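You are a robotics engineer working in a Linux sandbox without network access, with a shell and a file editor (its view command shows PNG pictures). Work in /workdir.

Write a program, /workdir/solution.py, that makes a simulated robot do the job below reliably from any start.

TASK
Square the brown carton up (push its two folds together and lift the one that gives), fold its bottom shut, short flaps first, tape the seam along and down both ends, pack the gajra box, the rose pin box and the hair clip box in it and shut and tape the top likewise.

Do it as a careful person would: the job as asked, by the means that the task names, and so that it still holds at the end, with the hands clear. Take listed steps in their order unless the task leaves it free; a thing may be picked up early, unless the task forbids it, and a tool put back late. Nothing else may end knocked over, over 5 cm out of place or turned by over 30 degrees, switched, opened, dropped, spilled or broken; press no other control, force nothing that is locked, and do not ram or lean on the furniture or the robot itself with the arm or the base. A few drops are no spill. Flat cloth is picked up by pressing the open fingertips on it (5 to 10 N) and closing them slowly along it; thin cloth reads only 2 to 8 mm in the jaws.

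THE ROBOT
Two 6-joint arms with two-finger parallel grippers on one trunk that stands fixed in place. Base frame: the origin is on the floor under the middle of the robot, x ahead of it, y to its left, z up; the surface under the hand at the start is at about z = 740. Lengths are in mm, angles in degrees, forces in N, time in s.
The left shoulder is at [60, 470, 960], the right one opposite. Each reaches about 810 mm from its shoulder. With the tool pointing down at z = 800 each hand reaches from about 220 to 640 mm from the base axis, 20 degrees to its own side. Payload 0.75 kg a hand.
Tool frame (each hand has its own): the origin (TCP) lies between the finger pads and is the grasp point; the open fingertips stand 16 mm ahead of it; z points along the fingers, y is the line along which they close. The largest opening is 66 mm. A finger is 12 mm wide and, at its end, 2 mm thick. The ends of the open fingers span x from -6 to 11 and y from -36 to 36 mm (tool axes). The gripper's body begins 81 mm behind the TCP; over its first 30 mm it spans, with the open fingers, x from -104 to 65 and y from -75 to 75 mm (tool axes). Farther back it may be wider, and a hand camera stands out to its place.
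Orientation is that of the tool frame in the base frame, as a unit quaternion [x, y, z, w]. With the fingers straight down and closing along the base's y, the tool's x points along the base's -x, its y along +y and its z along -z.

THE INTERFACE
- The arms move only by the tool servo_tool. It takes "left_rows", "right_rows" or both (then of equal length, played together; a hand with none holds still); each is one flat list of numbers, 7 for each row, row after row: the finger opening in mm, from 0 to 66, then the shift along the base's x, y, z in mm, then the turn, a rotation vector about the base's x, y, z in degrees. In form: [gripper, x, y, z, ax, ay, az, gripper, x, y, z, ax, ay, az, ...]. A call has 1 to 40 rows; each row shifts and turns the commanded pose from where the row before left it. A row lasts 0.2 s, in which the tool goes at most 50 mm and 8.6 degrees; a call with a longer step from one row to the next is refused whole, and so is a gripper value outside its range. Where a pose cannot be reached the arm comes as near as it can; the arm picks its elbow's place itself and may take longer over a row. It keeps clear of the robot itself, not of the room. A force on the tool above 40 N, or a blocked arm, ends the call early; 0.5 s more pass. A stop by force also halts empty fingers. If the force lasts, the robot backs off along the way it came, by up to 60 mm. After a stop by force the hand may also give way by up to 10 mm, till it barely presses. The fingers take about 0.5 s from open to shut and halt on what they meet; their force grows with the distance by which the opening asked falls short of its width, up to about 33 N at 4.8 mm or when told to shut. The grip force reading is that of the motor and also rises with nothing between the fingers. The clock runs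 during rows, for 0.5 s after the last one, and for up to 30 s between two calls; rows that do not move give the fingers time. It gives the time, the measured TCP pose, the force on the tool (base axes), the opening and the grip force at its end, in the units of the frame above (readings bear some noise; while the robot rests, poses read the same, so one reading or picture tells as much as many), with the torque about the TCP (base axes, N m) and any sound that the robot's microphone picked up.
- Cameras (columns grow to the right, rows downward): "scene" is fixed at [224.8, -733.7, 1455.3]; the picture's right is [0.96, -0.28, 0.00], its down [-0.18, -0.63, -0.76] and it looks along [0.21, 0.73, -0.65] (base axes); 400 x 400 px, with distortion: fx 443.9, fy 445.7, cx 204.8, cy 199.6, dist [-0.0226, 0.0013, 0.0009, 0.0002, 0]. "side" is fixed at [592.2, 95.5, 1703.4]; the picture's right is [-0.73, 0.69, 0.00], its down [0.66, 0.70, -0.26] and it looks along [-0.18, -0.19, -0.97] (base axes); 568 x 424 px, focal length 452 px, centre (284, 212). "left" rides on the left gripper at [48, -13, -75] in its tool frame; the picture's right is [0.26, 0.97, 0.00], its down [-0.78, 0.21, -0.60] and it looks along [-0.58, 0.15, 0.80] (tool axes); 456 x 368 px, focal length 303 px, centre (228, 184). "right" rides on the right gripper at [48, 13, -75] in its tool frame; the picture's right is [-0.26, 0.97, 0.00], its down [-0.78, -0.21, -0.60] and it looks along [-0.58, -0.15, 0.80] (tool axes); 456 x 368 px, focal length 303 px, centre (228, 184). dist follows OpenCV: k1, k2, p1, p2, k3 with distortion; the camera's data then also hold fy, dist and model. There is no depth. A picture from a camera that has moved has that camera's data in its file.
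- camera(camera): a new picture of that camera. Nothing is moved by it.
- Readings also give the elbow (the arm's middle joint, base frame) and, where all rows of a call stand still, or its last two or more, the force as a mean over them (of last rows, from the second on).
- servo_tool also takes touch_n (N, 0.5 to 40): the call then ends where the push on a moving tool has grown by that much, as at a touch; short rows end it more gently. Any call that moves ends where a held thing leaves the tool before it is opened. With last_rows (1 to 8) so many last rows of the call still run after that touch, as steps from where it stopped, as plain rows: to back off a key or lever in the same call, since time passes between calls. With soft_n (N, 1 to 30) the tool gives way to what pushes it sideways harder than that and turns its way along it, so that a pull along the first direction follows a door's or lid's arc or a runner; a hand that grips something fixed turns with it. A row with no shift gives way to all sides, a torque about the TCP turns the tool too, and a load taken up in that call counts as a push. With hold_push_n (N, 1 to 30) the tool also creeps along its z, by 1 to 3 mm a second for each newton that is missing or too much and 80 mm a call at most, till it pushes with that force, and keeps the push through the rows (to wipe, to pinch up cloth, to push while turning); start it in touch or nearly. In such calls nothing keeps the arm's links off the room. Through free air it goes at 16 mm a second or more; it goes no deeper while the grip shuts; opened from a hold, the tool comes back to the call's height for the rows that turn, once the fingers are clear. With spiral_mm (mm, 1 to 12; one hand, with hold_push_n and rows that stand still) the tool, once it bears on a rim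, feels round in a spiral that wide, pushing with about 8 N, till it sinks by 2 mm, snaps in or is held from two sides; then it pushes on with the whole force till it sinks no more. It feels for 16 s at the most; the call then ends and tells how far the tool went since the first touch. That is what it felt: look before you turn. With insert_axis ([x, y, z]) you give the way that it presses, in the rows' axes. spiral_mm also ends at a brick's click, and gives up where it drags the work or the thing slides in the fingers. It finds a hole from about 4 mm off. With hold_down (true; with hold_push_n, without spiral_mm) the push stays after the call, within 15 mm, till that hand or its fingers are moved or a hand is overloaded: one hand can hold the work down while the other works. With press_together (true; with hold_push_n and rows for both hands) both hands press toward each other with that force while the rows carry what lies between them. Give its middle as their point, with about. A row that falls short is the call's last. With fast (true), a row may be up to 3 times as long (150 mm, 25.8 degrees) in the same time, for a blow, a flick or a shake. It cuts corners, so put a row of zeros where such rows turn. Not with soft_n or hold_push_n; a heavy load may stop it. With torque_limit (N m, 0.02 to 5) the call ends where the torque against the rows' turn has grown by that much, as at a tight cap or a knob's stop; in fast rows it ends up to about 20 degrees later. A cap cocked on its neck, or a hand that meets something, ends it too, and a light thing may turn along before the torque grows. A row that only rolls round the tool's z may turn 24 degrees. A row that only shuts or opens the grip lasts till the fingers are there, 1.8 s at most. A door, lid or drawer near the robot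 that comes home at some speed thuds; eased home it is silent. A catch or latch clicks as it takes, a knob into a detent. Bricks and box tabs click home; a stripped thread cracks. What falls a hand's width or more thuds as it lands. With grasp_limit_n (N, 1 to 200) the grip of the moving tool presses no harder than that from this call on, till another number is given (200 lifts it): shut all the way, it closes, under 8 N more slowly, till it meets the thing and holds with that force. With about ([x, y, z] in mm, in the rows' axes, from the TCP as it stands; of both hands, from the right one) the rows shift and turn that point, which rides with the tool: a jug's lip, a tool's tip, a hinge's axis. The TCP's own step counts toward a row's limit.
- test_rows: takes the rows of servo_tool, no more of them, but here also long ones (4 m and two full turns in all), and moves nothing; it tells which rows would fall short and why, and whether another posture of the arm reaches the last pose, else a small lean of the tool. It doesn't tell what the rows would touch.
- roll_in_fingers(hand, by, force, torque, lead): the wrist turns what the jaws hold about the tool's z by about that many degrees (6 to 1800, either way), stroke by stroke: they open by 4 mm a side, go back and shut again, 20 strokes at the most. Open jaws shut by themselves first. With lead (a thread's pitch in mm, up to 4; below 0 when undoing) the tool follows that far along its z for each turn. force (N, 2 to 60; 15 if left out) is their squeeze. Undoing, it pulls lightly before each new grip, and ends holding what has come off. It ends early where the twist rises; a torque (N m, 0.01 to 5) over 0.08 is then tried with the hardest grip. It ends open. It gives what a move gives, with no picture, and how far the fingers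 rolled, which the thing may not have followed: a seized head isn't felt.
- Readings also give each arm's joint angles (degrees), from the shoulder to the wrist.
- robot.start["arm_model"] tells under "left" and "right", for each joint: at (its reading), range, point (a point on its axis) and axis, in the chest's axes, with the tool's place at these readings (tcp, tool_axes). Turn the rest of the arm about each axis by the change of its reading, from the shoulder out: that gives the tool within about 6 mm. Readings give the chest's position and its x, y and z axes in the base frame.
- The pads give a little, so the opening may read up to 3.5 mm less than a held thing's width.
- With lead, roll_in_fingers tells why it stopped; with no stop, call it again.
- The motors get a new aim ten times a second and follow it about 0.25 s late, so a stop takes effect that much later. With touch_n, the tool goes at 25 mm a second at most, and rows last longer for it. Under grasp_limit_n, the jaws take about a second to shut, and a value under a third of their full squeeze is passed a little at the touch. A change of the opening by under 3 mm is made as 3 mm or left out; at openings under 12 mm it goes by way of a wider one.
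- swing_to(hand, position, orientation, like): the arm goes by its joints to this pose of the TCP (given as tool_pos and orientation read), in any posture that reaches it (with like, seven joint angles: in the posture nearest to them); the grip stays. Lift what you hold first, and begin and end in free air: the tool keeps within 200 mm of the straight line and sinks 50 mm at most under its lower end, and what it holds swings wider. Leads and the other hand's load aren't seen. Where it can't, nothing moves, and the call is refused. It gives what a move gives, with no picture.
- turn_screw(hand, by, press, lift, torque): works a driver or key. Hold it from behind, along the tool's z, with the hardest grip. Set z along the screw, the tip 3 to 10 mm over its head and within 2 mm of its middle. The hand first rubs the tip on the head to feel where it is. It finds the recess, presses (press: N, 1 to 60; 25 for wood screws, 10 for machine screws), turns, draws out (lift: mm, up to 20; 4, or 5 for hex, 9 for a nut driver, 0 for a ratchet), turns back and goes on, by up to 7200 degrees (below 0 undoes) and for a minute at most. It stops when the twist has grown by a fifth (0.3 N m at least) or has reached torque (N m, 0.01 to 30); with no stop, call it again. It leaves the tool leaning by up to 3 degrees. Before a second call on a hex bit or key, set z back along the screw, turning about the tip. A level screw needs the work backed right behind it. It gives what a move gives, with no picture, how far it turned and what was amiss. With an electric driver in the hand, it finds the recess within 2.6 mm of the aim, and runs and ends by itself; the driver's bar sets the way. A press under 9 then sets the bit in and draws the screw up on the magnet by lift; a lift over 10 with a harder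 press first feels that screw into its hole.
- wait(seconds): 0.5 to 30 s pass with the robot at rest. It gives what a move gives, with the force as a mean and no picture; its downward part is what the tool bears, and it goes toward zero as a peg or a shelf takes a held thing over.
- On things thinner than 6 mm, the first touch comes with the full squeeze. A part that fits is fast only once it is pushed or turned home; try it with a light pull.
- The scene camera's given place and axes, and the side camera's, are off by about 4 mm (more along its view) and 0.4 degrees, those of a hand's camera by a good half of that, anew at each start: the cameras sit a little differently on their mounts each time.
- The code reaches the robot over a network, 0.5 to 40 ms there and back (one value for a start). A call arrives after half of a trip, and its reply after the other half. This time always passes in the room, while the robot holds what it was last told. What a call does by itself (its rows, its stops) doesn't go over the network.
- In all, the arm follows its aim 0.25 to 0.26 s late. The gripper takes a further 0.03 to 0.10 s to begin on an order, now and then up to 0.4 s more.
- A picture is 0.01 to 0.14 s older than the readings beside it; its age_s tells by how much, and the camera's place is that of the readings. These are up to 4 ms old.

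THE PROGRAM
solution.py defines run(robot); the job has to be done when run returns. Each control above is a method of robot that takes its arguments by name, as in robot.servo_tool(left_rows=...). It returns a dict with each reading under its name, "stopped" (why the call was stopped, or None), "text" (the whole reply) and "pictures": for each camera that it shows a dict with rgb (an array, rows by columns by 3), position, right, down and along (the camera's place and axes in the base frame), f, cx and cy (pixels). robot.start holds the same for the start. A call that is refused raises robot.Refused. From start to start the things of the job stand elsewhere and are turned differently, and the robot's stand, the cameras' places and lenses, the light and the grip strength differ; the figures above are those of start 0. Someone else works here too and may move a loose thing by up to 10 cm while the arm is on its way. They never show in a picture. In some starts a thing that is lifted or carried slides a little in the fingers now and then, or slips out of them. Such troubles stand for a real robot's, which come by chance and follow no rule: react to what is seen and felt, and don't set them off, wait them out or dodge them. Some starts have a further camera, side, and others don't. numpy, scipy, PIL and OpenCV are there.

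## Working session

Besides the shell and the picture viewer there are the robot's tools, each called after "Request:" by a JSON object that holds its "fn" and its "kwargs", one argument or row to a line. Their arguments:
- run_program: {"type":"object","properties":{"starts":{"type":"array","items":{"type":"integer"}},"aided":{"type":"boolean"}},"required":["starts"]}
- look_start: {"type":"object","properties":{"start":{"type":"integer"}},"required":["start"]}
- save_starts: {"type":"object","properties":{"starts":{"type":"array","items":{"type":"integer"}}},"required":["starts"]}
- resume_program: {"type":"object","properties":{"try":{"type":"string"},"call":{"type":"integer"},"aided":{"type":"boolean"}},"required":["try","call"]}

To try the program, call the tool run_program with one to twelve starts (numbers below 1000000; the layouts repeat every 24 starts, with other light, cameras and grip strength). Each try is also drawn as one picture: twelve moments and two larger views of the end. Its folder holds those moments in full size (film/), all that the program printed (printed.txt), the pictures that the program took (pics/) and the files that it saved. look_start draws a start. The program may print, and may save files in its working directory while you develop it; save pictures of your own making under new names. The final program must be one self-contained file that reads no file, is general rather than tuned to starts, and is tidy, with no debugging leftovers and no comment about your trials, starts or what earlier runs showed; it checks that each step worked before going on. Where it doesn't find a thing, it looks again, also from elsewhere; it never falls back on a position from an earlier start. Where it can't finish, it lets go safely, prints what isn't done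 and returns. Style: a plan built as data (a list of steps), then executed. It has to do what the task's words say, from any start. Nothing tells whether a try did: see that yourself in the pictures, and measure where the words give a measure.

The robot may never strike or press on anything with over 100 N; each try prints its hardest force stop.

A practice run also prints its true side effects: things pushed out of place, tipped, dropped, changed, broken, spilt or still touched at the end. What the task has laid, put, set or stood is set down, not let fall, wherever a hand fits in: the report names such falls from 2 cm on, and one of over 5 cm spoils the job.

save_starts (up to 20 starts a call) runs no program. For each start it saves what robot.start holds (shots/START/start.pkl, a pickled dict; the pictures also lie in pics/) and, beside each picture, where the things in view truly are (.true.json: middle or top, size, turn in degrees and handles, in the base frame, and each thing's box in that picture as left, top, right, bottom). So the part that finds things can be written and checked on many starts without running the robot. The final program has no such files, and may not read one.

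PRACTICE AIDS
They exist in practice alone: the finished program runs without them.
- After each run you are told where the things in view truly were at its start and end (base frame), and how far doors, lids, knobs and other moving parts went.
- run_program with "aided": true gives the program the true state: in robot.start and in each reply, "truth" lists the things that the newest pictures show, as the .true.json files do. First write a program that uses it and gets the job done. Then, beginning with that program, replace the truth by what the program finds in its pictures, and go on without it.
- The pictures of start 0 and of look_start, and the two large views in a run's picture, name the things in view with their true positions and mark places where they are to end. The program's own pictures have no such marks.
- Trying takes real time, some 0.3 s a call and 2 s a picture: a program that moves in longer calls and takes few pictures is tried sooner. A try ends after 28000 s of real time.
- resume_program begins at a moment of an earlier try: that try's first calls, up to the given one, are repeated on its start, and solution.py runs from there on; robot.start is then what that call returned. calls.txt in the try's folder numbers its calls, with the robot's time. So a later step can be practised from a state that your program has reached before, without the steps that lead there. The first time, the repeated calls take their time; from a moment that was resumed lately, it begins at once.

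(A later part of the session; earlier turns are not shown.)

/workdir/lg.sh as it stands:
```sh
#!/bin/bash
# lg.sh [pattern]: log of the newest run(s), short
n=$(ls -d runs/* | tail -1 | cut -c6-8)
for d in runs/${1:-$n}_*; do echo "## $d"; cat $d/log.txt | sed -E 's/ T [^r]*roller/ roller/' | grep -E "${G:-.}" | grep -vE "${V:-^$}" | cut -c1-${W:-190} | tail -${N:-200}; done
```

Request:
{"fn": "run_program", "kwargs": {
  "starts": [34,35,36,37,38,39],
  "aided": true
}}

```text
start 34: the program ran to its end; ended at 1214 s after 423 calls; force stops 1, the hardest at 44 N; side effects: none; picture: runs/115_start34/film.png
truly, at the start (base frame, mm): brown carton middle [443.0, -66.0, 742.0], turned -90.0 degrees; gajra box middle [342.0, 102.0, 758.0], turned -2.0 degrees; brown carton inside top [403.0, -66.0, 813.0], turned -90.0 degrees; rose pin box middle [405.0, 202.0, 755.0], turned 43.0 degrees; hair clip box middle [633.0, 141.0, 757.0], turned 63.0 degrees; brown carton front bottom flap middle [362.0, -66.0, 742.0], turned to 0.0 degrees (shut 90.0, open 0.0); brown carton left bottom flap middle [366.0, -36.0, 748.0], turned to 0.0 degrees (shut 90.0, open 0.0); brown carton back bottom flap middle [362.0, -206.0, 751.0], turned to 0.0 degrees (shut 90.0, open 0.0); brown carton left wall middle [443.0, -36.0, 748.0], turned to 2.0 degrees (shut 90.0, open 0.0); brown carton right bottom flap middle [366.0, -236.0, 744.0], turned to -0.0 degrees (shut 90.0, open 0.0); brown carton back wall middle [443.0, -206.0, 751.0], turned to 178.0 degrees (shut 90.0, open 0.0); brown carton right wall middle [443.0, -236.0, 744.0], turned to 2.0 degrees (shut 90.0, open 0.0); brown carton left top flap middle [520.0, -36.0, 748.0], turned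 to 0.0 degrees (shut 90.0, open 0.0); brown carton front top flap middle [524.0, -66.0, 742.0], turned to 0.0 degrees (shut 90.0, open 0.0); brown carton back top flap middle [524.0, -206.0, 751.0], turned to 0.0 degrees (shut 90.0, open 0.0); brown carton right top flap middle [520.0, -236.0, 744.0], turned to -0.0 degrees (shut 90.0, open 0.0)
truly, at the end (base frame, mm): brown carton middle [297.0, 13.0, 856.0], turned 6.0 degrees; gajra box middle [287.0, 220.0, 758.0], turned -85.0 degrees; brown carton inside top [290.0, 84.0, 896.0], turned 6.0 degrees; rose pin box middle [398.0, 242.0, 755.0], turned 0.0 degrees; hair clip box middle [570.0, 178.0, 757.0], turned 63.0 degrees; brown carton back bottom flap middle [322.0, 155.0, 938.0], turned to -0.3 degrees (shut 90.0, open 0.0); brown carton back wall middle [322.0, 154.0, 856.0], turned to 106.2 degrees (shut 90.0, open 0.0); brown carton right bottom flap middle [411.0, 93.0, 934.0], turned to -0.0 degrees (shut 90.0, open 0.0); brown carton left bottom flap middle [208.0, 75.0, 934.0], turned to 0.4 degrees (shut 90.0, open 0.0); silk kerchief middle [450.0, -655.0, 764.0], its own corners [[337.0, -660.0, 798.0], [376.0, -540.0, 740.0], [597.0, -676.0, 748.0], [521.0, -778.0, 778.0]], 27% lying open; brown carton back top flap middle [322.0, 154.0, 775.0], turned to 0.9 degrees (shut 90.0, open 0.0); brown carton right wall middle [411.0, 93.0, 856.0], turned to 73.8 degrees (shut 90.0, open 0.0); brown carton left wall middle [208.0, 75.0, 856.0], turned to 73.8 degrees (shut 90.0, open 0.0); brown carton front bottom flap middle [297.0, 13.0, 938.0], turned to -0.4 degrees (shut 90.0, open 0.0); brown carton right top flap middle [410.0, 93.0, 779.0], turned to 1.4 degrees (shut 90.0, open 0.0);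 brown carton left top flap middle [208.0, 75.0, 779.0], turned to 0.1 degrees (shut 90.0, open 0.0)
truly, parts that move: brown carton front bottom flap turns from 90 (shut) to 0 (open) degrees: 0 at the start, -0.4 to 0.2 on the way, -0.4 at the end; brown carton left bottom flap turns from 90 (shut) to 0 (open) degrees: 0 at the start, 0 to 0.4 on the way, 0.4 at the end; brown carton back bottom flap turns from 90 (shut) to 0 (open) degrees: 0 at the start, -0.3 to 0 on the way, -0.3 at the end; brown carton left wall turns from 90 (shut) to 0 (open) degrees: 2 at the start, 2 to 135 on the way, 73.8 at the end; brown carton right bottom flap turns from 90 (shut) to 0 (open) degrees: -0 at the start, -0 to -0 on the way, -0 at the end; brown carton back wall turns from 90 (shut) to 0 (open) degrees: 178 at the start, 45 to 178 on the way, 106.2 at the end; brown carton right wall turns from 90 (shut) to 0 (open) degrees: 2 at the start, 2 to 135 on the way, 73.8 at the end; brown carton left top flap turns from 90 (shut) to 0 (open) degrees: 0 at the start, 0 to 0.1 on the way, 0.1 at the end

start 35: the program ran to its end; ended at 1191 s after 410 calls; force stops 0; side effects: none; picture: runs/115_start35/film.png
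truly, at the start (base frame, mm): gajra box middle [345.0, 148.0, 758.0], turned -106.0 degrees; brown carton inside top [424.0, -106.0, 813.0], turned -111.0 degrees; rose pin box middle [517.0, 125.0, 755.0], turned -121.0 degrees; hair clip box middle [658.0, 160.0, 757.0], turned 8.0 degrees; brown carton back bottom flap middle [336.0, -222.0, 751.0], turned to 0.0 degrees (shut 90.0, open 0.0); brown carton front bottom flap middle [385.0, -91.0, 742.0], turned to 0.0 degrees (shut 90.0, open 0.0); brown carton left bottom flap middle [399.0, -64.0, 748.0], turned to 0.0 degrees (shut 90.0, open 0.0); brown carton right bottom flap middle [329.0, -252.0, 744.0], turned to -0.0 degrees (shut 90.0, open 0.0); brown carton back wall middle [412.0, -251.0, 751.0], turned to 178.0 degrees (shut 90.0, open 0.0); brown carton left wall middle [472.0, -92.0, 748.0], turned to 2.0 degrees (shut 90.0, open 0.0); brown carton right wall middle [401.0, -279.0, 744.0], turned to 2.0 degrees (shut 90.0, open 0.0); brown carton back top flap middle [488.0, -279.0, 751.0], turned to 0.0 degrees (shut 90.0, open 0.0); brown carton left top flap middle [544.0, -119.0, 748.0], turned to 0.0 degrees (shut 90.0, open 0.0); brown carton front top flap middle [537.0, -149.0, 742.0], turned to 0.0 degrees (shut 90.0, open 0.0); brown carton right top flap middle [474.0, -306.0, 744.0], turned to -0.0 degrees (shut 90.0, open 0.0); carton leaflet middle [728.0, -154.0, 873.0], turned -86.0 degrees
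truly, at the end (base frame, mm): brown carton middle [345.0, -87.0, 856.0], turned -14.0 degrees; gajra box middle [322.0, 191.0, 758.0], turned -179.0 degrees; brown carton inside top [362.0, -18.0, 896.0], turned -14.0 degrees; rose pin box middle [517.0, 125.0, 755.0], turned -121.0 degrees; hair clip box middle [658.0, 160.0, 757.0], turned 8.0 degrees; brown carton back bottom flap middle [394.0, 48.0, 938.0], turned to -0.3 degrees (shut 90.0, open 0.0); silk kerchief middle [463.0, -691.0, 765.0], its own corners [[355.0, -710.0, 804.0], [375.0, -595.0, 740.0], [603.0, -729.0, 741.0], [513.0, -815.0, 776.0]], 27% lying open; brown carton left bottom flap middle [271.0, 5.0, 934.0], turned to 0.4 degrees (shut 90.0, open 0.0); brown carton back wall middle [394.0, 48.0, 856.0], turned to 96.5 degrees (shut 90.0, open 0.0); brown carton left wall middle [271.0, 5.0, 856.0], turned to 83.5 degrees (shut 90.0, open 0.0); red tape gun middle [535.0, -486.0, 769.0], turned 8.0 degrees
truly, parts that move: brown carton back bottom flap turns from 90 (shut) to 0 (open) degrees: 0 at the start, -0.3 to 0 on the way, -0.3 at the end; brown carton front bottom flap turns from 90 (shut) to 0 (open) degrees: 0 at the start, -1.1 to 0 on the way, -0.7 at the end; brown carton left bottom flap turns from 90 (shut) to 0 (open) degrees: 0 at the start, 0 to 0.4 on the way, 0.4 at the end; brown carton right bottom flap turns from 90 (shut) to 0 (open) degrees: -0 at the start, -0 to -0 on the way, -0 at the end; brown carton back wall turns from 90 (shut) to 0 (open) degrees: 178 at the start, 45 to 178 on the way, 96.5 at the end; brown carton left wall turns from 90 (shut) to 0 (open) degrees: 2 at the start, 2 to 135 on the way, 83.5 at the end; brown carton right wall turns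 from 90 (shut) to 0 (open) degrees: 2 at the start, 2 to 135 on the way, 83.5 at the end; brown carton back top flap turns from 90 (shut) to 0 (open) degrees: 0 at the start, 0 to 0 on the way, 0 at the end

start 36: the program ran to its end; ended at 822 s after 272 calls; force stops 0; side effects: none; picture: runs/115_start36/film.png
truly, at the start (base frame, mm): brown carton middle [443.0, -66.0, 742.0], turned -90.0 degrees; gajra box middle [363.0, 180.0, 758.0], turned 73.0 degrees; brown carton inside top [403.0, -66.0, 813.0], turned -90.0 degrees; rose pin box middle [469.0, 170.0, 755.0], turned 72.0 degrees; hair clip box middle [594.0, 182.0, 757.0], turned -57.0 degrees; brown carton left bottom flap middle [366.0, -36.0, 748.0], turned to 0.0 degrees (shut 90.0, open 0.0); brown carton front bottom flap middle [362.0, -66.0, 742.0], turned to 0.0 degrees (shut 90.0, open 0.0); brown carton left wall middle [443.0, -36.0, 748.0], turned to 2.0 degrees (shut 90.0, open 0.0); brown carton back bottom flap middle [362.0, -206.0, 751.0], turned to 0.0 degrees (shut 90.0, open 0.0); brown carton left top flap middle [520.0, -36.0, 748.0], turned to 0.0 degrees (shut 90.0, open 0.0); brown carton right bottom flap middle [366.0, -236.0, 744.0], turned to -0.0 degrees (shut 90.0, open 0.0); brown carton back wall middle [443.0, -206.0, 751.0], turned to 178.0 degrees (shut 90.0, open 0.0); brown carton front top flap middle [524.0, -66.0, 742.0], turned to 0.0 degrees (shut 90.0, open 0.0); brown carton right wall middle [443.0, -236.0, 744.0], turned to 2.0 degrees (shut 90.0, open 0.0); brown carton back top flap middle [524.0, -206.0, 751.0], turned to 0.0 degrees (shut 90.0, open 0.0)
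truly, at the end (base frame, mm): brown carton middle [341.0, -88.0, 856.0], turned -18.0 degrees; gajra box middle [324.0, 236.0, 758.0], turned 1.0 degrees; brown carton inside top [364.0, -19.0, 896.0], turned -18.0 degrees; rose pin box middle [458.0, 238.0, 755.0], turned 0.0 degrees; hair clip box middle [594.0, 182.0, 757.0], turned -57.0 degrees; silk kerchief middle [463.0, -641.0, 765.0], its own corners [[355.0, -660.0, 804.0], [374.0, -543.0, 740.0], [604.0, -680.0, 741.0], [513.0, -765.0, 776.0]], 28% lying open; brown carton back bottom flap middle [394.0, 46.0, 938.0], turned to -0.4 degrees (shut 90.0, open 0.0); brown carton left bottom flap middle [271.0, 11.0, 934.0], turned to 0.4 degrees (shut 90.0, open 0.0); brown carton back wall middle [394.0, 46.0, 856.0], turned to 93.4 degrees (shut 90.0, open 0.0); brown carton left wall middle [271.0, 11.0, 856.0], turned to 86.6 degrees (shut 90.0, open 0.0)
truly, parts that move: brown carton left bottom flap turns from 90 (shut) to 0 (open) degrees: 0 at the start, 0 to 0.4 on the way, 0.4 at the end; brown carton front bottom flap turns from 90 (shut) to 0 (open) degrees: 0 at the start, 0 to 0.3 on the way, 0.1 at the end; brown carton left wall turns from 90 (shut) to 0 (open) degrees: 2 at the start, 2 to 135 on the way, 86.6 at the end; brown carton back bottom flap turns from 90 (shut) to 0 (open) degrees: 0 at the start, -0.4 to 0 on the way, -0.4 at the end; brown carton left top flap turns from 90 (shut) to 0 (open) degrees: 0 at the start, 0 to 0 on the way, 0 at the end; brown carton right bottom flap turns from 90 (shut) to 0 (open) degrees: -0 at the start, -0 to -0 on the way, -0 at the end; brown carton back wall turns from 90 (shut) to 0 (open) degrees: 178 at the start, 45 to 178 on the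 way, 93.4 at the end; brown carton front top flap turns from 90 (shut) to 0 (open) degrees: 0 at the start, -0.9 to 1.8 on the way, -0.9 at the end

start 37: the program ran to its end; ended at 1094 s after 385 calls; force stops 0; side effects: none; picture: runs/115_start37/film.png
truly, at the start (base frame, mm): gajra box middle [318.0, 163.0, 758.0], turned -110.0 degrees; brown carton inside top [434.0, -18.0, 813.0], turned -97.0 degrees; rose pin box middle [441.0, 185.0, 755.0], turned 96.0 degrees; hair clip box middle [594.0, 190.0, 757.0], turned 50.0 degrees; brown carton back bottom flap middle [376.0, -152.0, 751.0], turned to 0.0 degrees (shut 90.0, open 0.0); brown carton front bottom flap middle [392.0, -13.0, 742.0], turned to 0.0 degrees (shut 90.0, open 0.0); brown carton left bottom flap middle [400.0, 17.0, 748.0], turned to 0.0 degrees (shut 90.0, open 0.0); brown carton right bottom flap middle [376.0, -182.0, 744.0], turned to -0.0 degrees (shut 90.0, open 0.0); brown carton left wall middle [477.0, 8.0, 748.0], turned to 2.0 degrees (shut 90.0, open 0.0); brown carton back wall middle [457.0, -161.0, 751.0], turned to 178.0 degrees (shut 90.0, open 0.0); brown carton right wall middle [453.0, -191.0, 744.0], turned to 2.0 degrees (shut 90.0, open 0.0); brown carton left top flap middle [554.0, -2.0, 748.0], turned to 0.0 degrees (shut 90.0, open 0.0); brown carton back top flap middle [538.0, -171.0, 751.0], turned to 0.0 degrees (shut 90.0, open 0.0); brown carton front top flap middle [554.0, -32.0, 742.0], turned to 0.0 degrees (shut 90.0, open 0.0)
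truly, at the end (base frame, mm): brown carton middle [313.0, -48.0, 856.0], turned -16.0 degrees; gajra box middle [318.0, 167.0, 758.0], turned -110.0 degrees; brown carton inside top [333.0, 21.0, 896.0], turned -16.0 degrees; rose pin box middle [441.0, 241.0, 755.0], turned -1.0 degrees; hair clip box middle [594.0, 190.0, 757.0], turned 50.0 degrees; brown carton back bottom flap middle [371.0, 83.0, 938.0], turned to 0.5 degrees (shut 90.0, open 0.0); brown carton left bottom flap middle [244.0, 46.0, 934.0], turned to 0.3 degrees (shut 90.0, open 0.0); silk kerchief middle [452.0, -662.0, 764.0], its own corners [[338.0, -656.0, 799.0], [375.0, -543.0, 740.0], [597.0, -690.0, 760.0], [522.0, -786.0, 778.0]], 25% lying open; brown carton back wall middle [371.0, 83.0, 856.0], turned to 98.0 degrees (shut 90.0, open 0.0); brown carton left wall middle [244.0, 46.0, 856.0], turned to 82.0 degrees (shut 90.0, open 0.0); brown carton back top flap middle [371.0, 83.0, 775.0], turned to 0.2 degrees (shut 90.0, open 0.0); red tape gun middle [451.0, -421.0, 769.0], turned -7.0 degrees; brown carton right bottom flap middle [439.0, -11.0, 934.0], turned to -0.0 degrees (shut 90.0, open 0.0); brown carton left top flap middle [244.0, 46.0, 779.0], turned to 0.0 degrees (shut 90.0, open 0.0)
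truly, parts that move: brown carton back bottom flap turns from 90 (shut) to 0 (open) degrees: 0 at the start, -1.7 to 0.5 on the way, 0.5 at the end; brown carton front bottom flap turns from 90 (shut) to 0 (open) degrees: 0 at the start, -0.5 to 0.1 on the way, -0.4 at the end; brown carton left bottom flap turns from 90 (shut) to 0 (open) degrees: 0 at the start, 0 to 0.3 on the way, 0.3 at the end; brown carton right bottom flap turns from 90 (shut) to 0 (open) degrees: -0 at the start, -0 to -0 on the way, -0 at the end; brown carton left wall turns from 90 (shut) to 0 (open) degrees: 2 at the start, 2 to 135 on the way, 82 at the end; brown carton back wall turns from 90 (shut) to 0 (open) degrees: 178 at the start, 45 to 178 on the way, 98 at the end; brown carton right wall turns from 90 (shut) to 0 (open) degrees: 2 at the start, 2 to 135 on the way, 82 at the end; brown carton left top flap turns from 90 (shut) to 0 (open) degrees: 0 at the start, 0 to 0 on the way, 0 at the end

start 38: the program ran to its end; ended at 639 s after 236 calls; force stops 1, the hardest at 62 N; side effects: none; picture: runs/115_start38/film.png
truly, at the start (base frame, mm): brown carton middle [397.0, -129.0, 742.0], turned -90.0 degrees; gajra box middle [297.0, 59.0, 758.0], turned 108.0 degrees; brown carton inside top [358.0, -129.0, 813.0], turned -90.0 degrees; rose pin box middle [520.0, 186.0, 755.0], turned 10.0 degrees; hair clip box middle [429.0, 52.0, 757.0], turned -49.0 degrees; brown carton back bottom flap middle [315.0, -269.0, 751.0], turned to 0.0 degrees (shut 90.0, open 0.0); brown carton back wall middle [396.0, -269.0, 751.0], turned to 178.0 degrees (shut 90.0, open 0.0); brown carton back top flap middle [478.0, -270.0, 751.0], turned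 to 0.0 degrees (shut 90.0, open 0.0); brown carton front bottom flap middle [316.0, -129.0, 742.0], turned to 0.0 degrees (shut 90.0, open 0.0); brown carton left bottom flap middle [320.0, -99.0, 748.0], turned to 0.0 degrees (shut 90.0, open 0.0); brown carton left wall middle [397.0, -99.0, 748.0], turned to 2.0 degrees (shut 90.0, open 0.0); brown carton front top flap middle [478.0, -130.0, 742.0], turned to 0.0 degrees (shut 90.0, open 0.0); brown carton left top flap middle [475.0, -100.0, 748.0], turned to 0.0 degrees (shut 90.0, open 0.0); red tape gun middle [416.0, -468.0, 769.0], turned 14.0 degrees; carton leaflet middle [630.0, -96.0, 873.0], turned -85.0 degrees
truly, at the end (base frame, mm): brown carton middle [330.0, -93.0, 856.0], turned -18.0 degrees; gajra box middle [297.0, 186.0, 758.0], turned -179.0 degrees; brown carton inside top [351.0, -24.0, 896.0], turned -18.0 degrees; rose pin box middle [520.0, 186.0, 755.0], turned 10.0 degrees; hair clip box middle [476.0, 92.0, 757.0], turned 90.0 degrees; red tape gun middle [418.0, -314.0, 769.0], turned 105.0 degrees; brown carton right top flap middle [451.0, -56.0, 779.0], turned to -0.0 degrees (shut 90.0, open 0.0); brown carton right wall middle [451.0, -56.0, 856.0], turned to 87.5 degrees (shut 90.0, open 0.0); carton leaflet middle [661.0, -89.0, 873.0], turned -78.0 degrees; brown carton front top flap middle [330.0, -92.0, 775.0], turned to 0.9 degrees (shut 90.0, open 0.0); brown carton right bottom flap middle [451.0, -56.0, 934.0], turned to -0.0 degrees (shut 90.0, open 0.0); brown carton front bottom flap middle [330.0, -93.0, 938.0], turned to 0.3 degrees (shut 90.0, open 0.0); silk kerchief middle [413.0, -691.0, 765.0], its own corners [[305.0, -710.0, 804.0], [325.0, -595.0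, 740.0], [553.0, -729.0, 741.0], [463.0, -815.0, 776.0]], 27% lying open; brown carton back bottom flap middle [379.0, 42.0, 938.0], turned to -0.2 degrees (shut 90.0, open 0.0); brown carton left bottom flap middle [257.0, 6.0, 934.0], turned to 0.4 degrees (shut 90.0, open 0.0); brown carton back wall middle [379.0, 42.0, 856.0], turned to 92.5 degrees (shut 90.0, open 0.0)
truly, parts that move: brown carton back bottom flap turns from 90 (shut) to 0 (open) degrees: 0 at the start, -0.2 to 0 on the way, -0.2 at the end; brown carton back wall turns from 90 (shut) to 0 (open) degrees: 178 at the start, 45 to 178 on the way, 92.5 at the end; brown carton back top flap turns from 90 (shut) to 0 (open) degrees: 0 at the start, 0 to 0.1 on the way, 0.1 at the end; brown carton front bottom flap turns from 90 (shut) to 0 (open) degrees: 0 at the start, 0 to 0.3 on the way, 0.3 at the end; brown carton left bottom flap turns from 90 (shut) to 0 (open) degrees: 0 at the start, 0 to 0.4 on the way, 0.4 at the end; brown carton left wall turns from 90 (shut) to 0 (open) degrees: 2 at the start, 2 to 135 on the way, 87.5 at the end; brown carton front top flap turns from 90 (shut) to 0 (open) degrees: 0 at the start, 0 to 2.1 on the way, 0.9 at the end; brown carton left top flap turns from 90 (shut) to 0 (open) degrees: 0 at the start, 0 to 0 on the way, 0 at the end

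start 39: the program ran to its end; ended at 681 s after 253 calls; force stops 1, the hardest at 60 N; side effects: none; picture: runs/115_start39/film.png
truly, at the start (base frame, mm): brown carton middle [416.0, -93.0, 742.0], turned -71.0 degrees; gajra box middle [318.0, 163.0, 758.0], turned -73.0 degrees; brown carton inside top [379.0, -106.0, 813.0], turned -71.0 degrees; rose pin box middle [449.0, 147.0, 755.0], turned 49.0 degrees; hair clip box middle [685.0, 144.0, 757.0], turned 45.0 degrees; brown carton left bottom flap middle [333.0, -90.0, 748.0], turned to 0.0 degrees (shut 90.0, open 0.0); brown carton front bottom flap middle [339.0, -119.0, 742.0], turned to 0.0 degrees (shut 90.0, open 0.0); brown carton left wall middle [407.0, -65.0, 748.0], turned to 2.0 degrees (shut 90.0, open 0.0); brown carton back bottom flap middle [384.0, -252.0, 751.0], turned to 0.0 degrees (shut 90.0, open 0.0); brown carton back wall middle [461.0, -226.0, 751.0], turned to 178.0 degrees (shut 90.0, open 0.0); brown carton left top flap middle [480.0, -40.0, 748.0], turned to 0.0 degrees (shut 90.0, open 0.0); brown carton front top flap middle [493.0, -67.0, 742.0], turned to 0.0 degrees (shut 90.0, open 0.0); brown carton right bottom flap middle [397.0, -279.0, 744.0], turned to -0.0 degrees (shut 90.0, open 0.0); brown carton back top flap middle [538.0, -200.0, 751.0], turned to 0.0 degrees (shut 90.0, open 0.0); red tape gun middle [440.0, -410.0, 769.0], turned 3.0 degrees; carton leaflet middle [727.0, -184.0, 873.0], turned -88.0 degrees
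truly, at the end (base frame, mm): brown carton middle [348.0, -81.0, 856.0], turned -10.0 degrees; gajra box middle [326.0, 242.0, 758.0], turned 1.0 degrees; brown carton inside top [360.0, -11.0, 896.0], turned -10.0 degrees; rose pin box middle [464.0, 240.0, 755.0], turned 0.0 degrees; hair clip box middle [625.0, 199.0, 757.0], turned 46.0 degrees; brown carton front bottom flap middle [348.0, -81.0, 938.0], turned to 0.2 degrees (shut 90.0, open 0.0); brown carton back bottom flap middle [383.0, 57.0, 938.0], turned to 0.9 degrees (shut 90.0, open 0.0); red tape gun middle [544.0, -423.0, 767.0], turned -124.0 degrees; brown carton back wall middle [383.0, 58.0, 856.0], turned to 94.5 degrees (shut 90.0, open 0.0); brown carton left bottom flap middle [265.0, 6.0, 934.0], turned to 0.0 degrees (shut 90.0, open 0.0); brown carton right bottom flap middle [466.0, -29.0, 934.0], turned to -0.0 degrees (shut 90.0, open 0.0); brown carton front top flap middle [348.0, -81.0, 775.0], turned to 0.5 degrees (shut 90.0, open 0.0); silk kerchief middle [463.0, -641.0, 765.0], its own corners [[355.0, -660.0, 803.0], [375.0, -545.0, 740.0], [603.0, -679.0, 741.0], [513.0, -765.0, 776.0]], 27% lying open; brown carton left wall middle [265.0, 6.0, 856.0], turned to 85.5 degrees (shut 90.0, open 0.0); brown carton back top flap middle [383.0, 58.0, 775.0], turned to 0.6 degrees (shut 90.0, open 0.0)
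truly, parts that move: brown carton left bottom flap turns from 90 (shut) to 0 (open) degrees: 0 at the start, 0 to 0 on the way, 0 at the end; brown carton front bottom flap turns from 90 (shut) to 0 (open) degrees: 0 at the start, 0 to 0.2 on the way, 0.2 at the end; brown carton left wall turns from 90 (shut) to 0 (open) degrees: 2 at the start, 2 to 135 on the way, 85.5 at the end; brown carton back bottom flap turns from 90 (shut) to 0 (open) degrees: 0 at the start, -1.3 to 0.9 on the way, 0.9 at the end; brown carton back wall turns from 90 (shut) to 0 (open) degrees: 178 at the start, 45 to 178 on the way, 94.5 at the end; brown carton left top flap turns from 90 (shut) to 0 (open) degrees: 0 at the start, 0 to 0 on the way, 0 at the end; brown carton front top flap turns from 90 (shut) to 0 (open) degrees: 0 at the start, 0 to 2.1 on the way, 0.5 at the end; brown carton right bottom flap turns from 90 (shut) to 0 (open) degrees: -0 at the start, -0 to -0 on the way, -0 at the end
```

```bash
cd /workdir; cat lv.sh; for s in 34 35 36 37 38 39; do echo == $s; grep -v '^ *$' runs/115_start$s/log.txt | cut -c1-170 | tail -45; done
```

```text
#!/bin/bash
./lg.sh $1 | sed -E 's/ F\[[^]]*\]//g; s/ lag[0-9]+//g; s/\.([ ]|\])/\1/g; s/^ +\[[0-9]+\|[0-9]+\]//'
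== 34
== 6 stand_up  [274|103] T 419,-112,-87 sh62
== 7 bend_square  [293|109] R[444 -153 895] e[0 -1 0] F[0 0 0] g3 T 378,-122,-91 sh65 f-0,-0,0,0
== 8 drops  [344|124] T 366,-164,149 sh88 f0,0,-0,-0
   HEARD thud
drop 1 [161] roll 180 T [ 98. -87.  27.] yaw-105 tilt176 n6
   STOPPED stopped in row 31 (right hand): the held thing left the tool; the commanded pose is now the measured one
  fetch trouble stopped in row 31 (right hand): the held thing left the tool T [  43. -189.   29.] yaw-69 tilt0 n0
   margin right [ 536. -480. 1113.] [ -1.  28.  42.  -0. 110. -78.] -> [ -1.  35.  24.  -0. 122. -78.] -6
  fetched [176] T [  43. -189.   29.] yaw-69 tilt0 n0
   margin right [ 456. -298. 1027.] [ 24. -16. 129.   0.  21.  -0.] -> [ 24. -16. 129.  -0.  11.   0.] -1
   HEARD thud
   margin right [ 456. -298. 1097.] [ 24. -16. 129.  -0.  11.   0.] -> [ 24. -20. 118.  -0.  25.   0.] -1
drop 2 [198] roll 0 T [38. 95. 29.] yaw-172 tilt0 n6
   margin right [ 456. -298. 1027.] [ 24. -16. 129.   0.  21.   0.] -> [ 24. -16. 129.  -0.  11.   0.] -1
   margin right [ 456. -298. 1097.] [ 24. -16. 129.  -0.  11.   0.] -> [ 24. -20. 118.  -0.  25.   0.] -1
drop 2 [222] roll 90 T [ 89. -35.  59.] yaw-166 tilt90 n6
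    drags 529,-339,192 roll90 [233]
  fetched [235] T [-10. -65.  29.] yaw135 tilt0 n0
  moved? Gun share 0.78 area 15671 d 6
   HEARD thud
   STOPPED stopped in row 19 (right hand): the force on the tool passed its limit at 44 N (the readings are from after th
The right hand did not get clear: stopped in row 19 (right hand): the force on the tool passed its limit at 44 N (the readings are from after the stop).
drop 0 [255] roll 180 T [ 79. -30.  29.] yaw-145 tilt180 n4
    hoists 517,-337,216 roll180 [268]
  fetched [270] T [  29. -134.   29.] yaw3 tilt0 n0
   HEARD thud
drop 3 [295] roll 0 T [112. -22.  29.] yaw99 tilt0 n6
   margin right [ 485. -285. 1103.] [ 12. -10. 136. -42. -66.  28.] -> [ 24. -16. 129.   0. -11.  -0.] -1
   HEARD thud
   margin right [ 485. -285. 1173.] [ 24. -16. 129.   0. -11.   0.] -> [ 24. -20. 118.   0.   3.   0.] -11
   SHORT right row 5 (row 5: the arm can't take that pose from this posture; short by 5.0 mm and 0.0 degrees)
drop 4 [322] roll 0 T [160.   5.  29.] yaw119 tilt0 n6
    drags 598,-299,119 roll0 [335]
  fetched [337] T [  0. -19.  29.] yaw117 tilt0 n4
   margin right [ 456. -298. 1027.] [ 24. -16. 129.   0.  21.   0.] -> [ 24. -16. 129.  -0.  11.   0.] -1
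   HEARD thud
   margin right [ 456. -298. 1097.] [ 24. -16. 129.   0.  11.   0.] -> [ 24. -20. 118.   0.  25.   0.] -1
drop 2 [359] roll 180 T [ 110. -114.   27.] yaw-111 tilt176 n6
  gun red t 556,-422,250 err 8,-3,1
    hoists 556,-422,250 roll180 [372]
  fetched [374] T [  25. -131.   29.] yaw3 tilt0 n0
   HEARD thud
drop 5 [400] roll 0 T [70. 86. 29.] yaw146 tilt0 n6
== END [1213|423] T 310,84,185 sh74 f0,-0,-0,-0
real 1267s
== 35
== 7 bend_square  [245|90] R[440 -156 898] e[-1 1 2] F[0 0 0] g2 T 381,-126,-91 sh63 f-0,-0,0,0
== 8 drops  [298|105] T 369,-164,149 sh88 f0,0,-0,-0
   margin right [ 460. -298. 1027.] [ 23. -15. 128.  -0.  21.   0.] -> [ 23. -15. 128.  -0.  11.   0.] -1
   HEARD thud
   margin right [ 460. -298. 1097.] [ 23. -15. 128.  -0.  11.   0.] -> [ 23. -19. 118.  -0.  25.   0.] -1
  gun red t 471,-398,177 err -7,1,1
drop 2 [143] roll 180 T [ 35. -94.  27.] yaw176 tilt176 n0
  gun red t 471,-398,177 err -7,1,1
    hoists 471,-398,177 roll180 [156]
  fetched [158] T [  98. -183.   29.] yaw-3 tilt0 n0
   margin right [ 489. -285. 1103.] [ 11.  -9. 135. -42. -66.  28.] -> [ 23. -15. 128.   0. -11.   0.] -1
   HEARD thud
   margin right [ 489. -285. 1173.] [ 23. -15. 128.   0. -11.   0.] -> [ 23. -19. 118.   0.   3.   0.] -11
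drop 4 [183] roll 0 T [ 97. -59.  29.] yaw106 tilt0 n6
   margin right [ 460. -298. 1027.] [ 23. -15. 128.   0.  21.  -0.] -> [ 23. -15. 128.  -0.  11.   0.] -1
   HEARD thud
   margin right [ 460. -298. 1097.] [ 23. -15. 128.   0.  11.  -0.] -> [ 23. -19. 118.   0.  25.  -0.] -1
drop 2 [207] roll 90 T [ 75. -52.  55.] yaw-173 tilt90 n0
    drags 518,-351,186 roll90 [218]
  fetched [220] T [-12. -52.  29.] yaw154 tilt0 n0
   HEARD thud
drop 5 [247] roll 180 T [41. 16. 27.] yaw168 tilt174 n6
    hoists 480,-292,168 roll180 [260]
  fetched [262] T [  96. -185.   29.] yaw-3 tilt0 n0
   HEARD thud
drop 0 [284] roll 0 T [  69. -119.   29.] yaw112 tilt0 n0
drop 1 [308] roll 180 T [ 161. -121.   27.] yaw-80 tilt176 n6
    hoists 601,-426,281 roll180 [321]
  fetched [323] T [ 100. -185.   29.] yaw-4 tilt0 n3
   margin right [ 460. -298. 1027.] [ 23. -15. 128.   0.  21.   0.] -> [ 23. -15. 128.  -0.  11.   0.] -1
   margin right [ 460. -298. 1097.] [ 23. -15. 128.   0.  11.   0.] -> [ 23. -19. 118.   0.  25.   0.] -1
drop 2 [346] roll 90 T [-7.  0. 49.] yaw128 tilt90 n6
  gun red t 432,-300,127 err -4,5,-1
   margin right [ 508. -368.  829.] [  17.   55.   65.  -13.   98. -108.] -> [  18.   62.   38.  -13.  118. -111.] -2
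    drags 432,-300,127 roll90 [359]
  fetched [361] T [  8. -12.  29.] yaw101 tilt0 n4
   HEARD thud
  gun red t 615,-385,106 err -6,4,0
drop 3 [387] roll 0 T [178. -84.  29.] yaw106 tilt0 n6
  gun red t 615,-385,106 err -6,4,0
  gun red t 615,-385,106 err -6,4,0
  gun red t 615,-385,106 err -6,4,0
  gun red t 615,-385,106 err -6,4,0
== END [1191|410] T 370,-20,165 sh84 f0,-1,-0,-0
real 1214s
== 36
== 0 survey  [0|0] L[375 185 999] e[0 0 0] F[0 0 -1] g66 R[278 -74 1056] e[0 0 0] F[0 0 0] g66
  gun red t 461,-432,5 err -1,5,3
  table 252,270 leaflet 641,-132 carton 446,-135,-90 sh2 T 443,-136,-90 sh2 [0. 0. 0. 0. 0. 0.] [0. 0. 0. 0. 0. 0.]
== 1 calibrate  [9|4] T 443,-136,-90 sh2
  table 256,267 leaflet 644,-132 carton 443,-136,-90 sh2 T 443,-136,-90 sh2 [ 0.6 -0.   0.2 -0.9 -1.3  3.5] [ 0.6  0.4 -0.4 -3.2  1.7  0. ]
== 2 find_stance  [113|41] T 443,-136,-90 sh2
== 3 clear_table  [113|41] T 443,-136,-90 sh2
== 4 slide_flat  [174|67] T 443,-136,-90 sh2
== 5 squeeze_open  [200|76] T 420,-129,-85 sh2
== 6 stand_up  [254|96] T 418,-114,-85 sh61
== 7 bend_square  [273|102] R[443 -156 898] e[1 -1 3] F[0 0 1] g3 T 382,-122,-91 sh65 f-0,-0,0,0
== 8 drops  [324|117] T 365,-159,150 sh88 f0,0,-0,-0
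  moved? Gun share 0.33 area 3388 d 6
  trouble something has been moved
  fetched [146] T [  21. -132.   29.] yaw2 tilt0 n0
drop 0 [164] roll 0 T [  50. -126.   29.] yaw89 tilt0 n0
    drags 490,-430,88 roll0 [175]
  fetched [177] T [  7. -27.  29.] yaw89 tilt0 n3
  moved? Gun share 0.62 area 3600 d 3
   margin right [ 458. -298. 1027.] [ 23. -15. 128.  -0.  21.   0.] -> [ 23. -15. 128.   0.  11.   0.] -1
   HEARD thud
   margin right [ 458. -298. 1097.] [ 23. -15. 128.  -0.  11.   0.] -> [ 23. -19. 118.  -0.  25.   0.] -1
drop 2 [199] roll 90 T [ 71. -87.  49.] yaw160 tilt90 n0
    drags 511,-390,159 roll90 [210]
  fetch trouble the tape gun is not to be seen T [-13.  -7.  29.] yaw143 tilt0 n1
  fetch trouble the tape gun is not to be seen T [-13.  -7.  29.] yaw143 tilt0 n1
  fetch trouble the tape gun is not to be seen T [-13.  -7.  29.] yaw143 tilt0 n1
!! FAILED RuntimeError('lost') ['run:2215', 'execute:2048', 'f:2203', 'drops:2254']
[822|272] T 368,-21,161 sh87 f0,0,-0,-0
real 1077s
== 37
  gun red t 450,-418,-13 err -6,-4,-5
  box gajra 311,168,74 err -7,5,4
  box hair  589,192,59 err -5,2,9
  box rose  432,191,-84 err -9,6,0
  table 246,272 leaflet 638,-116 carton 456,-92,-96 sh2 T 465,-91,-97 sh2 [0. 0. 0. 0. 0. 0.] [0. 0. 0. 0. 0. 0.]
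== 1 calibrate  [9|4] T 465,-91,-97 sh2
  table 258,274 leaflet 647,-116 carton 465,-92,-97 sh2 T 465,-91,-97 sh2 [-1.  -0.5  0.3  1.9  1.2 -1.8] [ 2.3  0.   0.2 -4.7 -2.6 -2.3]
== 2 find_stance  [110|40] T 465,-91,-97 sh2
== 3 clear_table  [110|40] T 465,-91,-97 sh2
== 4 slide_flat  [145|54] T 465,-91,-97 sh2
== 5 squeeze_open  [172|63] T 422,-107,-84 sh2
== 6 stand_up  [226|83] T 423,-72,-85 sh62
== 7 bend_square  [246|89] R[446 -154 897] e[4 1 1] F[1 2 4] g3 T 377,-124,-91 sh65 f-0,0,0,0
== 8 drops  [293|103] T 364,-147,149 sh88 f0,0,-0,0
   HEARD thud
drop 5 [146] roll 0 T [141.  39.  29.] yaw114 tilt0 n7
   HEARD thud
drop 3 [174] roll 0 T [138. -19.  29.] yaw124 tilt0 n7
   margin right [ 460. -298. 1027.] [ 23. -15. 128.   0.  21.  -0.] -> [ 23. -15. 128.  -0.  11.   0.] -1
   margin right [ 460. -298. 1097.] [ 23. -15. 128.   0.  11.   0.] -> [ 23. -19. 118.   0.  25.   0.] -1
drop 2 [198] roll 90 T [46. 69. 49.] yaw-158 tilt90 n6
    drags 487,-235,202 roll90 [209]
  fetched [211] T [-39. -23.  29.] yaw-174 tilt0 n0
   HEARD thud
drop 0 [232] roll 0 T [-2. -4. 29.] yaw-164 tilt0 n6
   margin right [ 489. -285. 1103.] [ 11.  -9. 135. -42. -66.  28.] -> [ 23. -15. 128.   0. -11.   0.] -1
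   HEARD thud
   margin right [ 489. -285. 1173.] [ 23. -15. 128.   0. -11.   0.] -> [ 23. -19. 118.   0.   3.   0.] -11
drop 4 [258] roll 0 T [102. -48.  29.] yaw94 tilt0 n6
   margin right [ 460. -298. 1027.] [ 23. -15. 128.   0.  21.  -0.] -> [ 23. -15. 128.  -0.  11.   0.] -1
   margin right [ 460. -298. 1097.] [ 23. -15. 128.   0.  11.  -0.] -> [ 23. -19. 118.   0.  25.  -0.] -1
drop 2 [282] roll 0 T [31. 82. 29.] yaw139 tilt0 n7
   HEARD thud
drop 1 [306] roll 180 T [ 147. -185.   27.] yaw-136 tilt176 n6
   STOPPED stopped in row 18 (right hand): the held thing left the tool; the commanded pose is now the measured one
  fetch trouble stopped in row 18 (right hand): the held thing left the tool T [  57. -189.   51.] yaw-53 tilt91 n0
  gun red t 496,-493,-54 err -1,-6,-2
    drags 496,-493,-54 roll90 [333]
  fetched [335] T [-10. -81.  29.] yaw-40 tilt0 n0
   margin right [ 489. -285. 1103.] [ 11.  -9. 135. -42. -66.  28.] -> [ 23. -15. 128.   0. -11.   0.] -1
   HEARD thud
   margin right [ 489. -285. 1173.] [ 23. -15. 128.   0. -11.   0.] -> [ 23. -19. 118.   0.   3.   0.] -11
drop 4 [360] roll 0 T [111. -46.  29.] yaw108 tilt0 n6
== END [1093|385] T 342,18,163 sh82 f0,-0,-0,0
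real 1155s
== 38
== 0 survey  [0|0] L[331 123 990] e[0 0 0] F[-1 0 0] g66 R[349 -230 1013] e[0 0 0] F[-1 0 0] g66
  table 226,221 leaflet 529,-103 carton 398,-198,-90 sh2 T 396,-199,-90 sh2 [0. 0. 0. 0. 0. 0.] [0. 0. 0. 0. 0. 0.]
== 1 calibrate  [5|4] T 396,-199,-90 sh2
  table 224,216 leaflet 530,-111 carton 395,-202,-90 sh2 T 396,-199,-90 sh2 [ 0.5 -0.3  0.1  0.2 -0.2 -1.6] [-0.2  0.4 -0.1 -1.3  1.8  2.8]
== 2 find_stance  [99|37] T 396,-199,-90 sh2
== 3 clear_table  [99|37] T 396,-199,-90 sh2
== 4 slide_flat  [159|63] T 396,-199,-90 sh2
== 5 squeeze_open  [181|72] T 397,-164,-83 sh2
== 6 stand_up  [231|92] T 395,-141,-85 sh48
== 7 bend_square  [248|98] R[437 -163 895] e[0 0 -1] F[0 0 0] g3 T 380,-130,-91 sh56 f-0,-0,0,0
== 8 drops  [299|112] T 370,-165,149 sh88 f0,0,-0,-0
   STOPPED stopped in row 19 (right hand): the force on the tool passed its limit at 62 N (the readings are from after th
The right hand did not get clear: stopped in row 19 (right hand): the force on the tool passed its limit at 62 N (the readings are from after the stop).
drop 0 [147] roll 180 T [ -12. -126.   27.] yaw124 tilt175 n0
    hoists 390,-434,124 roll180 [160]
  fetched [162] T [  33. -168.   29.] yaw15 tilt0 n0
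   HEARD thud
drop 3 [189] roll 0 T [132.  -4.  29.] yaw129 tilt0 n0
    drags 536,-313,130 roll0 [200]
  fetched [202] T [ -2. -24.  29.] yaw130 tilt0 n0
drop 1 [224] roll 90 T [-50.  30.  49.] yaw127 tilt90 n0
   margin right [ 483. -365.  817.] [  19.   60.   64.  -16.  109. -106.] -> [  21.   75.   23.  -19.  134. -113.] -18
   SHORT right row 6 (row 6: joint 2, 5 at its end (1 is at the shoulder); short by 13.0 mm and 0.0 degrees)
!! FAILED TypeError("'NoneType' object is not subscriptable") ['fetch_gun:1689', 'g:2123', 'handle_gun:1656', 'rest:1042', 'go:1034']
[639|236] R[479 -369 803] e[-4 -4 -14] F[-5 -2 0] g60 T 354,-26,161 sh88 f0,0,-0,-0
real 655s
== 39
== 0 survey  [0|0] L[327 135 979] e[0 0 0] F[0 0 0] g66 R[332 -117 989] e[0 0 0] F[-1 0 0] g66
  table 250,271 leaflet 627,-198 carton 437,-161,-72 sh2 T 438,-160,-71 sh2 [0. 0. 0. 0. 0. 0.] [0. 0. 0. 0. 0. 0.]
== 1 calibrate  [6|4] T 438,-160,-71 sh2
  table 252,271 leaflet 627,-190 carton 437,-157,-71 sh2 T 438,-160,-71 sh2 [-1.   0.2 -0.   2.7  0.3 -1.3] [ 0.2 -0.1  0.1  0.4 -0.6 -4.1]
== 2 find_stance  [106|42] T 438,-160,-71 sh2
== 3 clear_table  [106|42] T 438,-160,-71 sh2
== 4 slide_flat  [193|78] T 439,-160,-71 sh2
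== 5 squeeze_open  [216|87] T 423,-120,-84 sh2
== 6 stand_up  [267|107] T 420,-93,-84 sh46
== 7 bend_square  [284|113] R[432 -167 897] e[-1 1 2] F[0 0 2] g3 T 372,-128,-91 sh55 f-0,-0,0,0
== 8 drops  [336|127] T 366,-144,150 sh88 f0,0,-0,1
   margin right [ 483. -285. 1103.] [ 12. -10. 136. -42. -66.  28.] -> [ 24. -16. 129.   0. -11.   0.] -1
   HEARD thud
   margin right [ 483. -285. 1173.] [ 24. -16. 129.   0. -11.   0.] -> [ 24. -20. 119.  -0.   3.   0.] -11
   STOPPED stopped in row 18 (right hand): the force on the tool passed its limit at 60 N (the readings are from after th
The right hand did not get clear: stopped in row 18 (right hand): the force on the tool passed its limit at 60 N (the readings are from after the stop).
drop 4 [163] roll 180 T [-48. -90.  27.] yaw116 tilt176 n0
    drags 387,-392,116 roll180 [174]
    hoists 426,-329,118 roll180 [187]
  fetched [189] T [  17. -102.   29.] yaw5 tilt0 n0
   margin right [ 454. -298. 1027.] [ 24. -16. 129.  -0.  21.   0.] -> [ 24. -16. 129.  -0.  11.   0.] -1
   margin right [ 454. -298. 1097.] [ 24. -16. 129.  -0.  11.   0.] -> [ 24. -20. 119.  -0.  25.   0.] -1
drop 2 [210] roll 0 T [27. 44. 29.] yaw116 tilt0 n0
   margin right [ 454. -298. 1027.] [ 24. -16. 129.   0.  21.   0.] -> [ 24. -16. 129.  -0.  11.   0.] -1
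   HEARD thud
   margin right [ 454. -298. 1097.] [ 24. -16. 129.   0.  11.   0.] -> [ 24. -20. 119.   0.  25.   0.] -1
drop 2 [233] roll 180 T [  93. -115.   27.] yaw-128 tilt175 n0
  fetch trouble the right hand cannot get at the fallen gun T [  97. -116.   28.] yaw-128 tilt174 n0
  fetch trouble the right hand cannot get at the fallen gun T [ 100. -116.   27.] yaw-127 tilt176 n0
  fetch trouble the right hand cannot get at the fallen gun T [ 104. -118.   27.] yaw-126 tilt175 n0
!! FAILED RuntimeError('lost') ['run:2215', 'execute:2048', 'f:2203', 'drops:2254']
[681|253] T 366,-12,169 sh86 f0,0,-0,1 roller[-253. -519. -118.] lean-104 sw-70 tw-7 rel[160. 58. 3.] in[-17. 244. -305.]
real 880s
```

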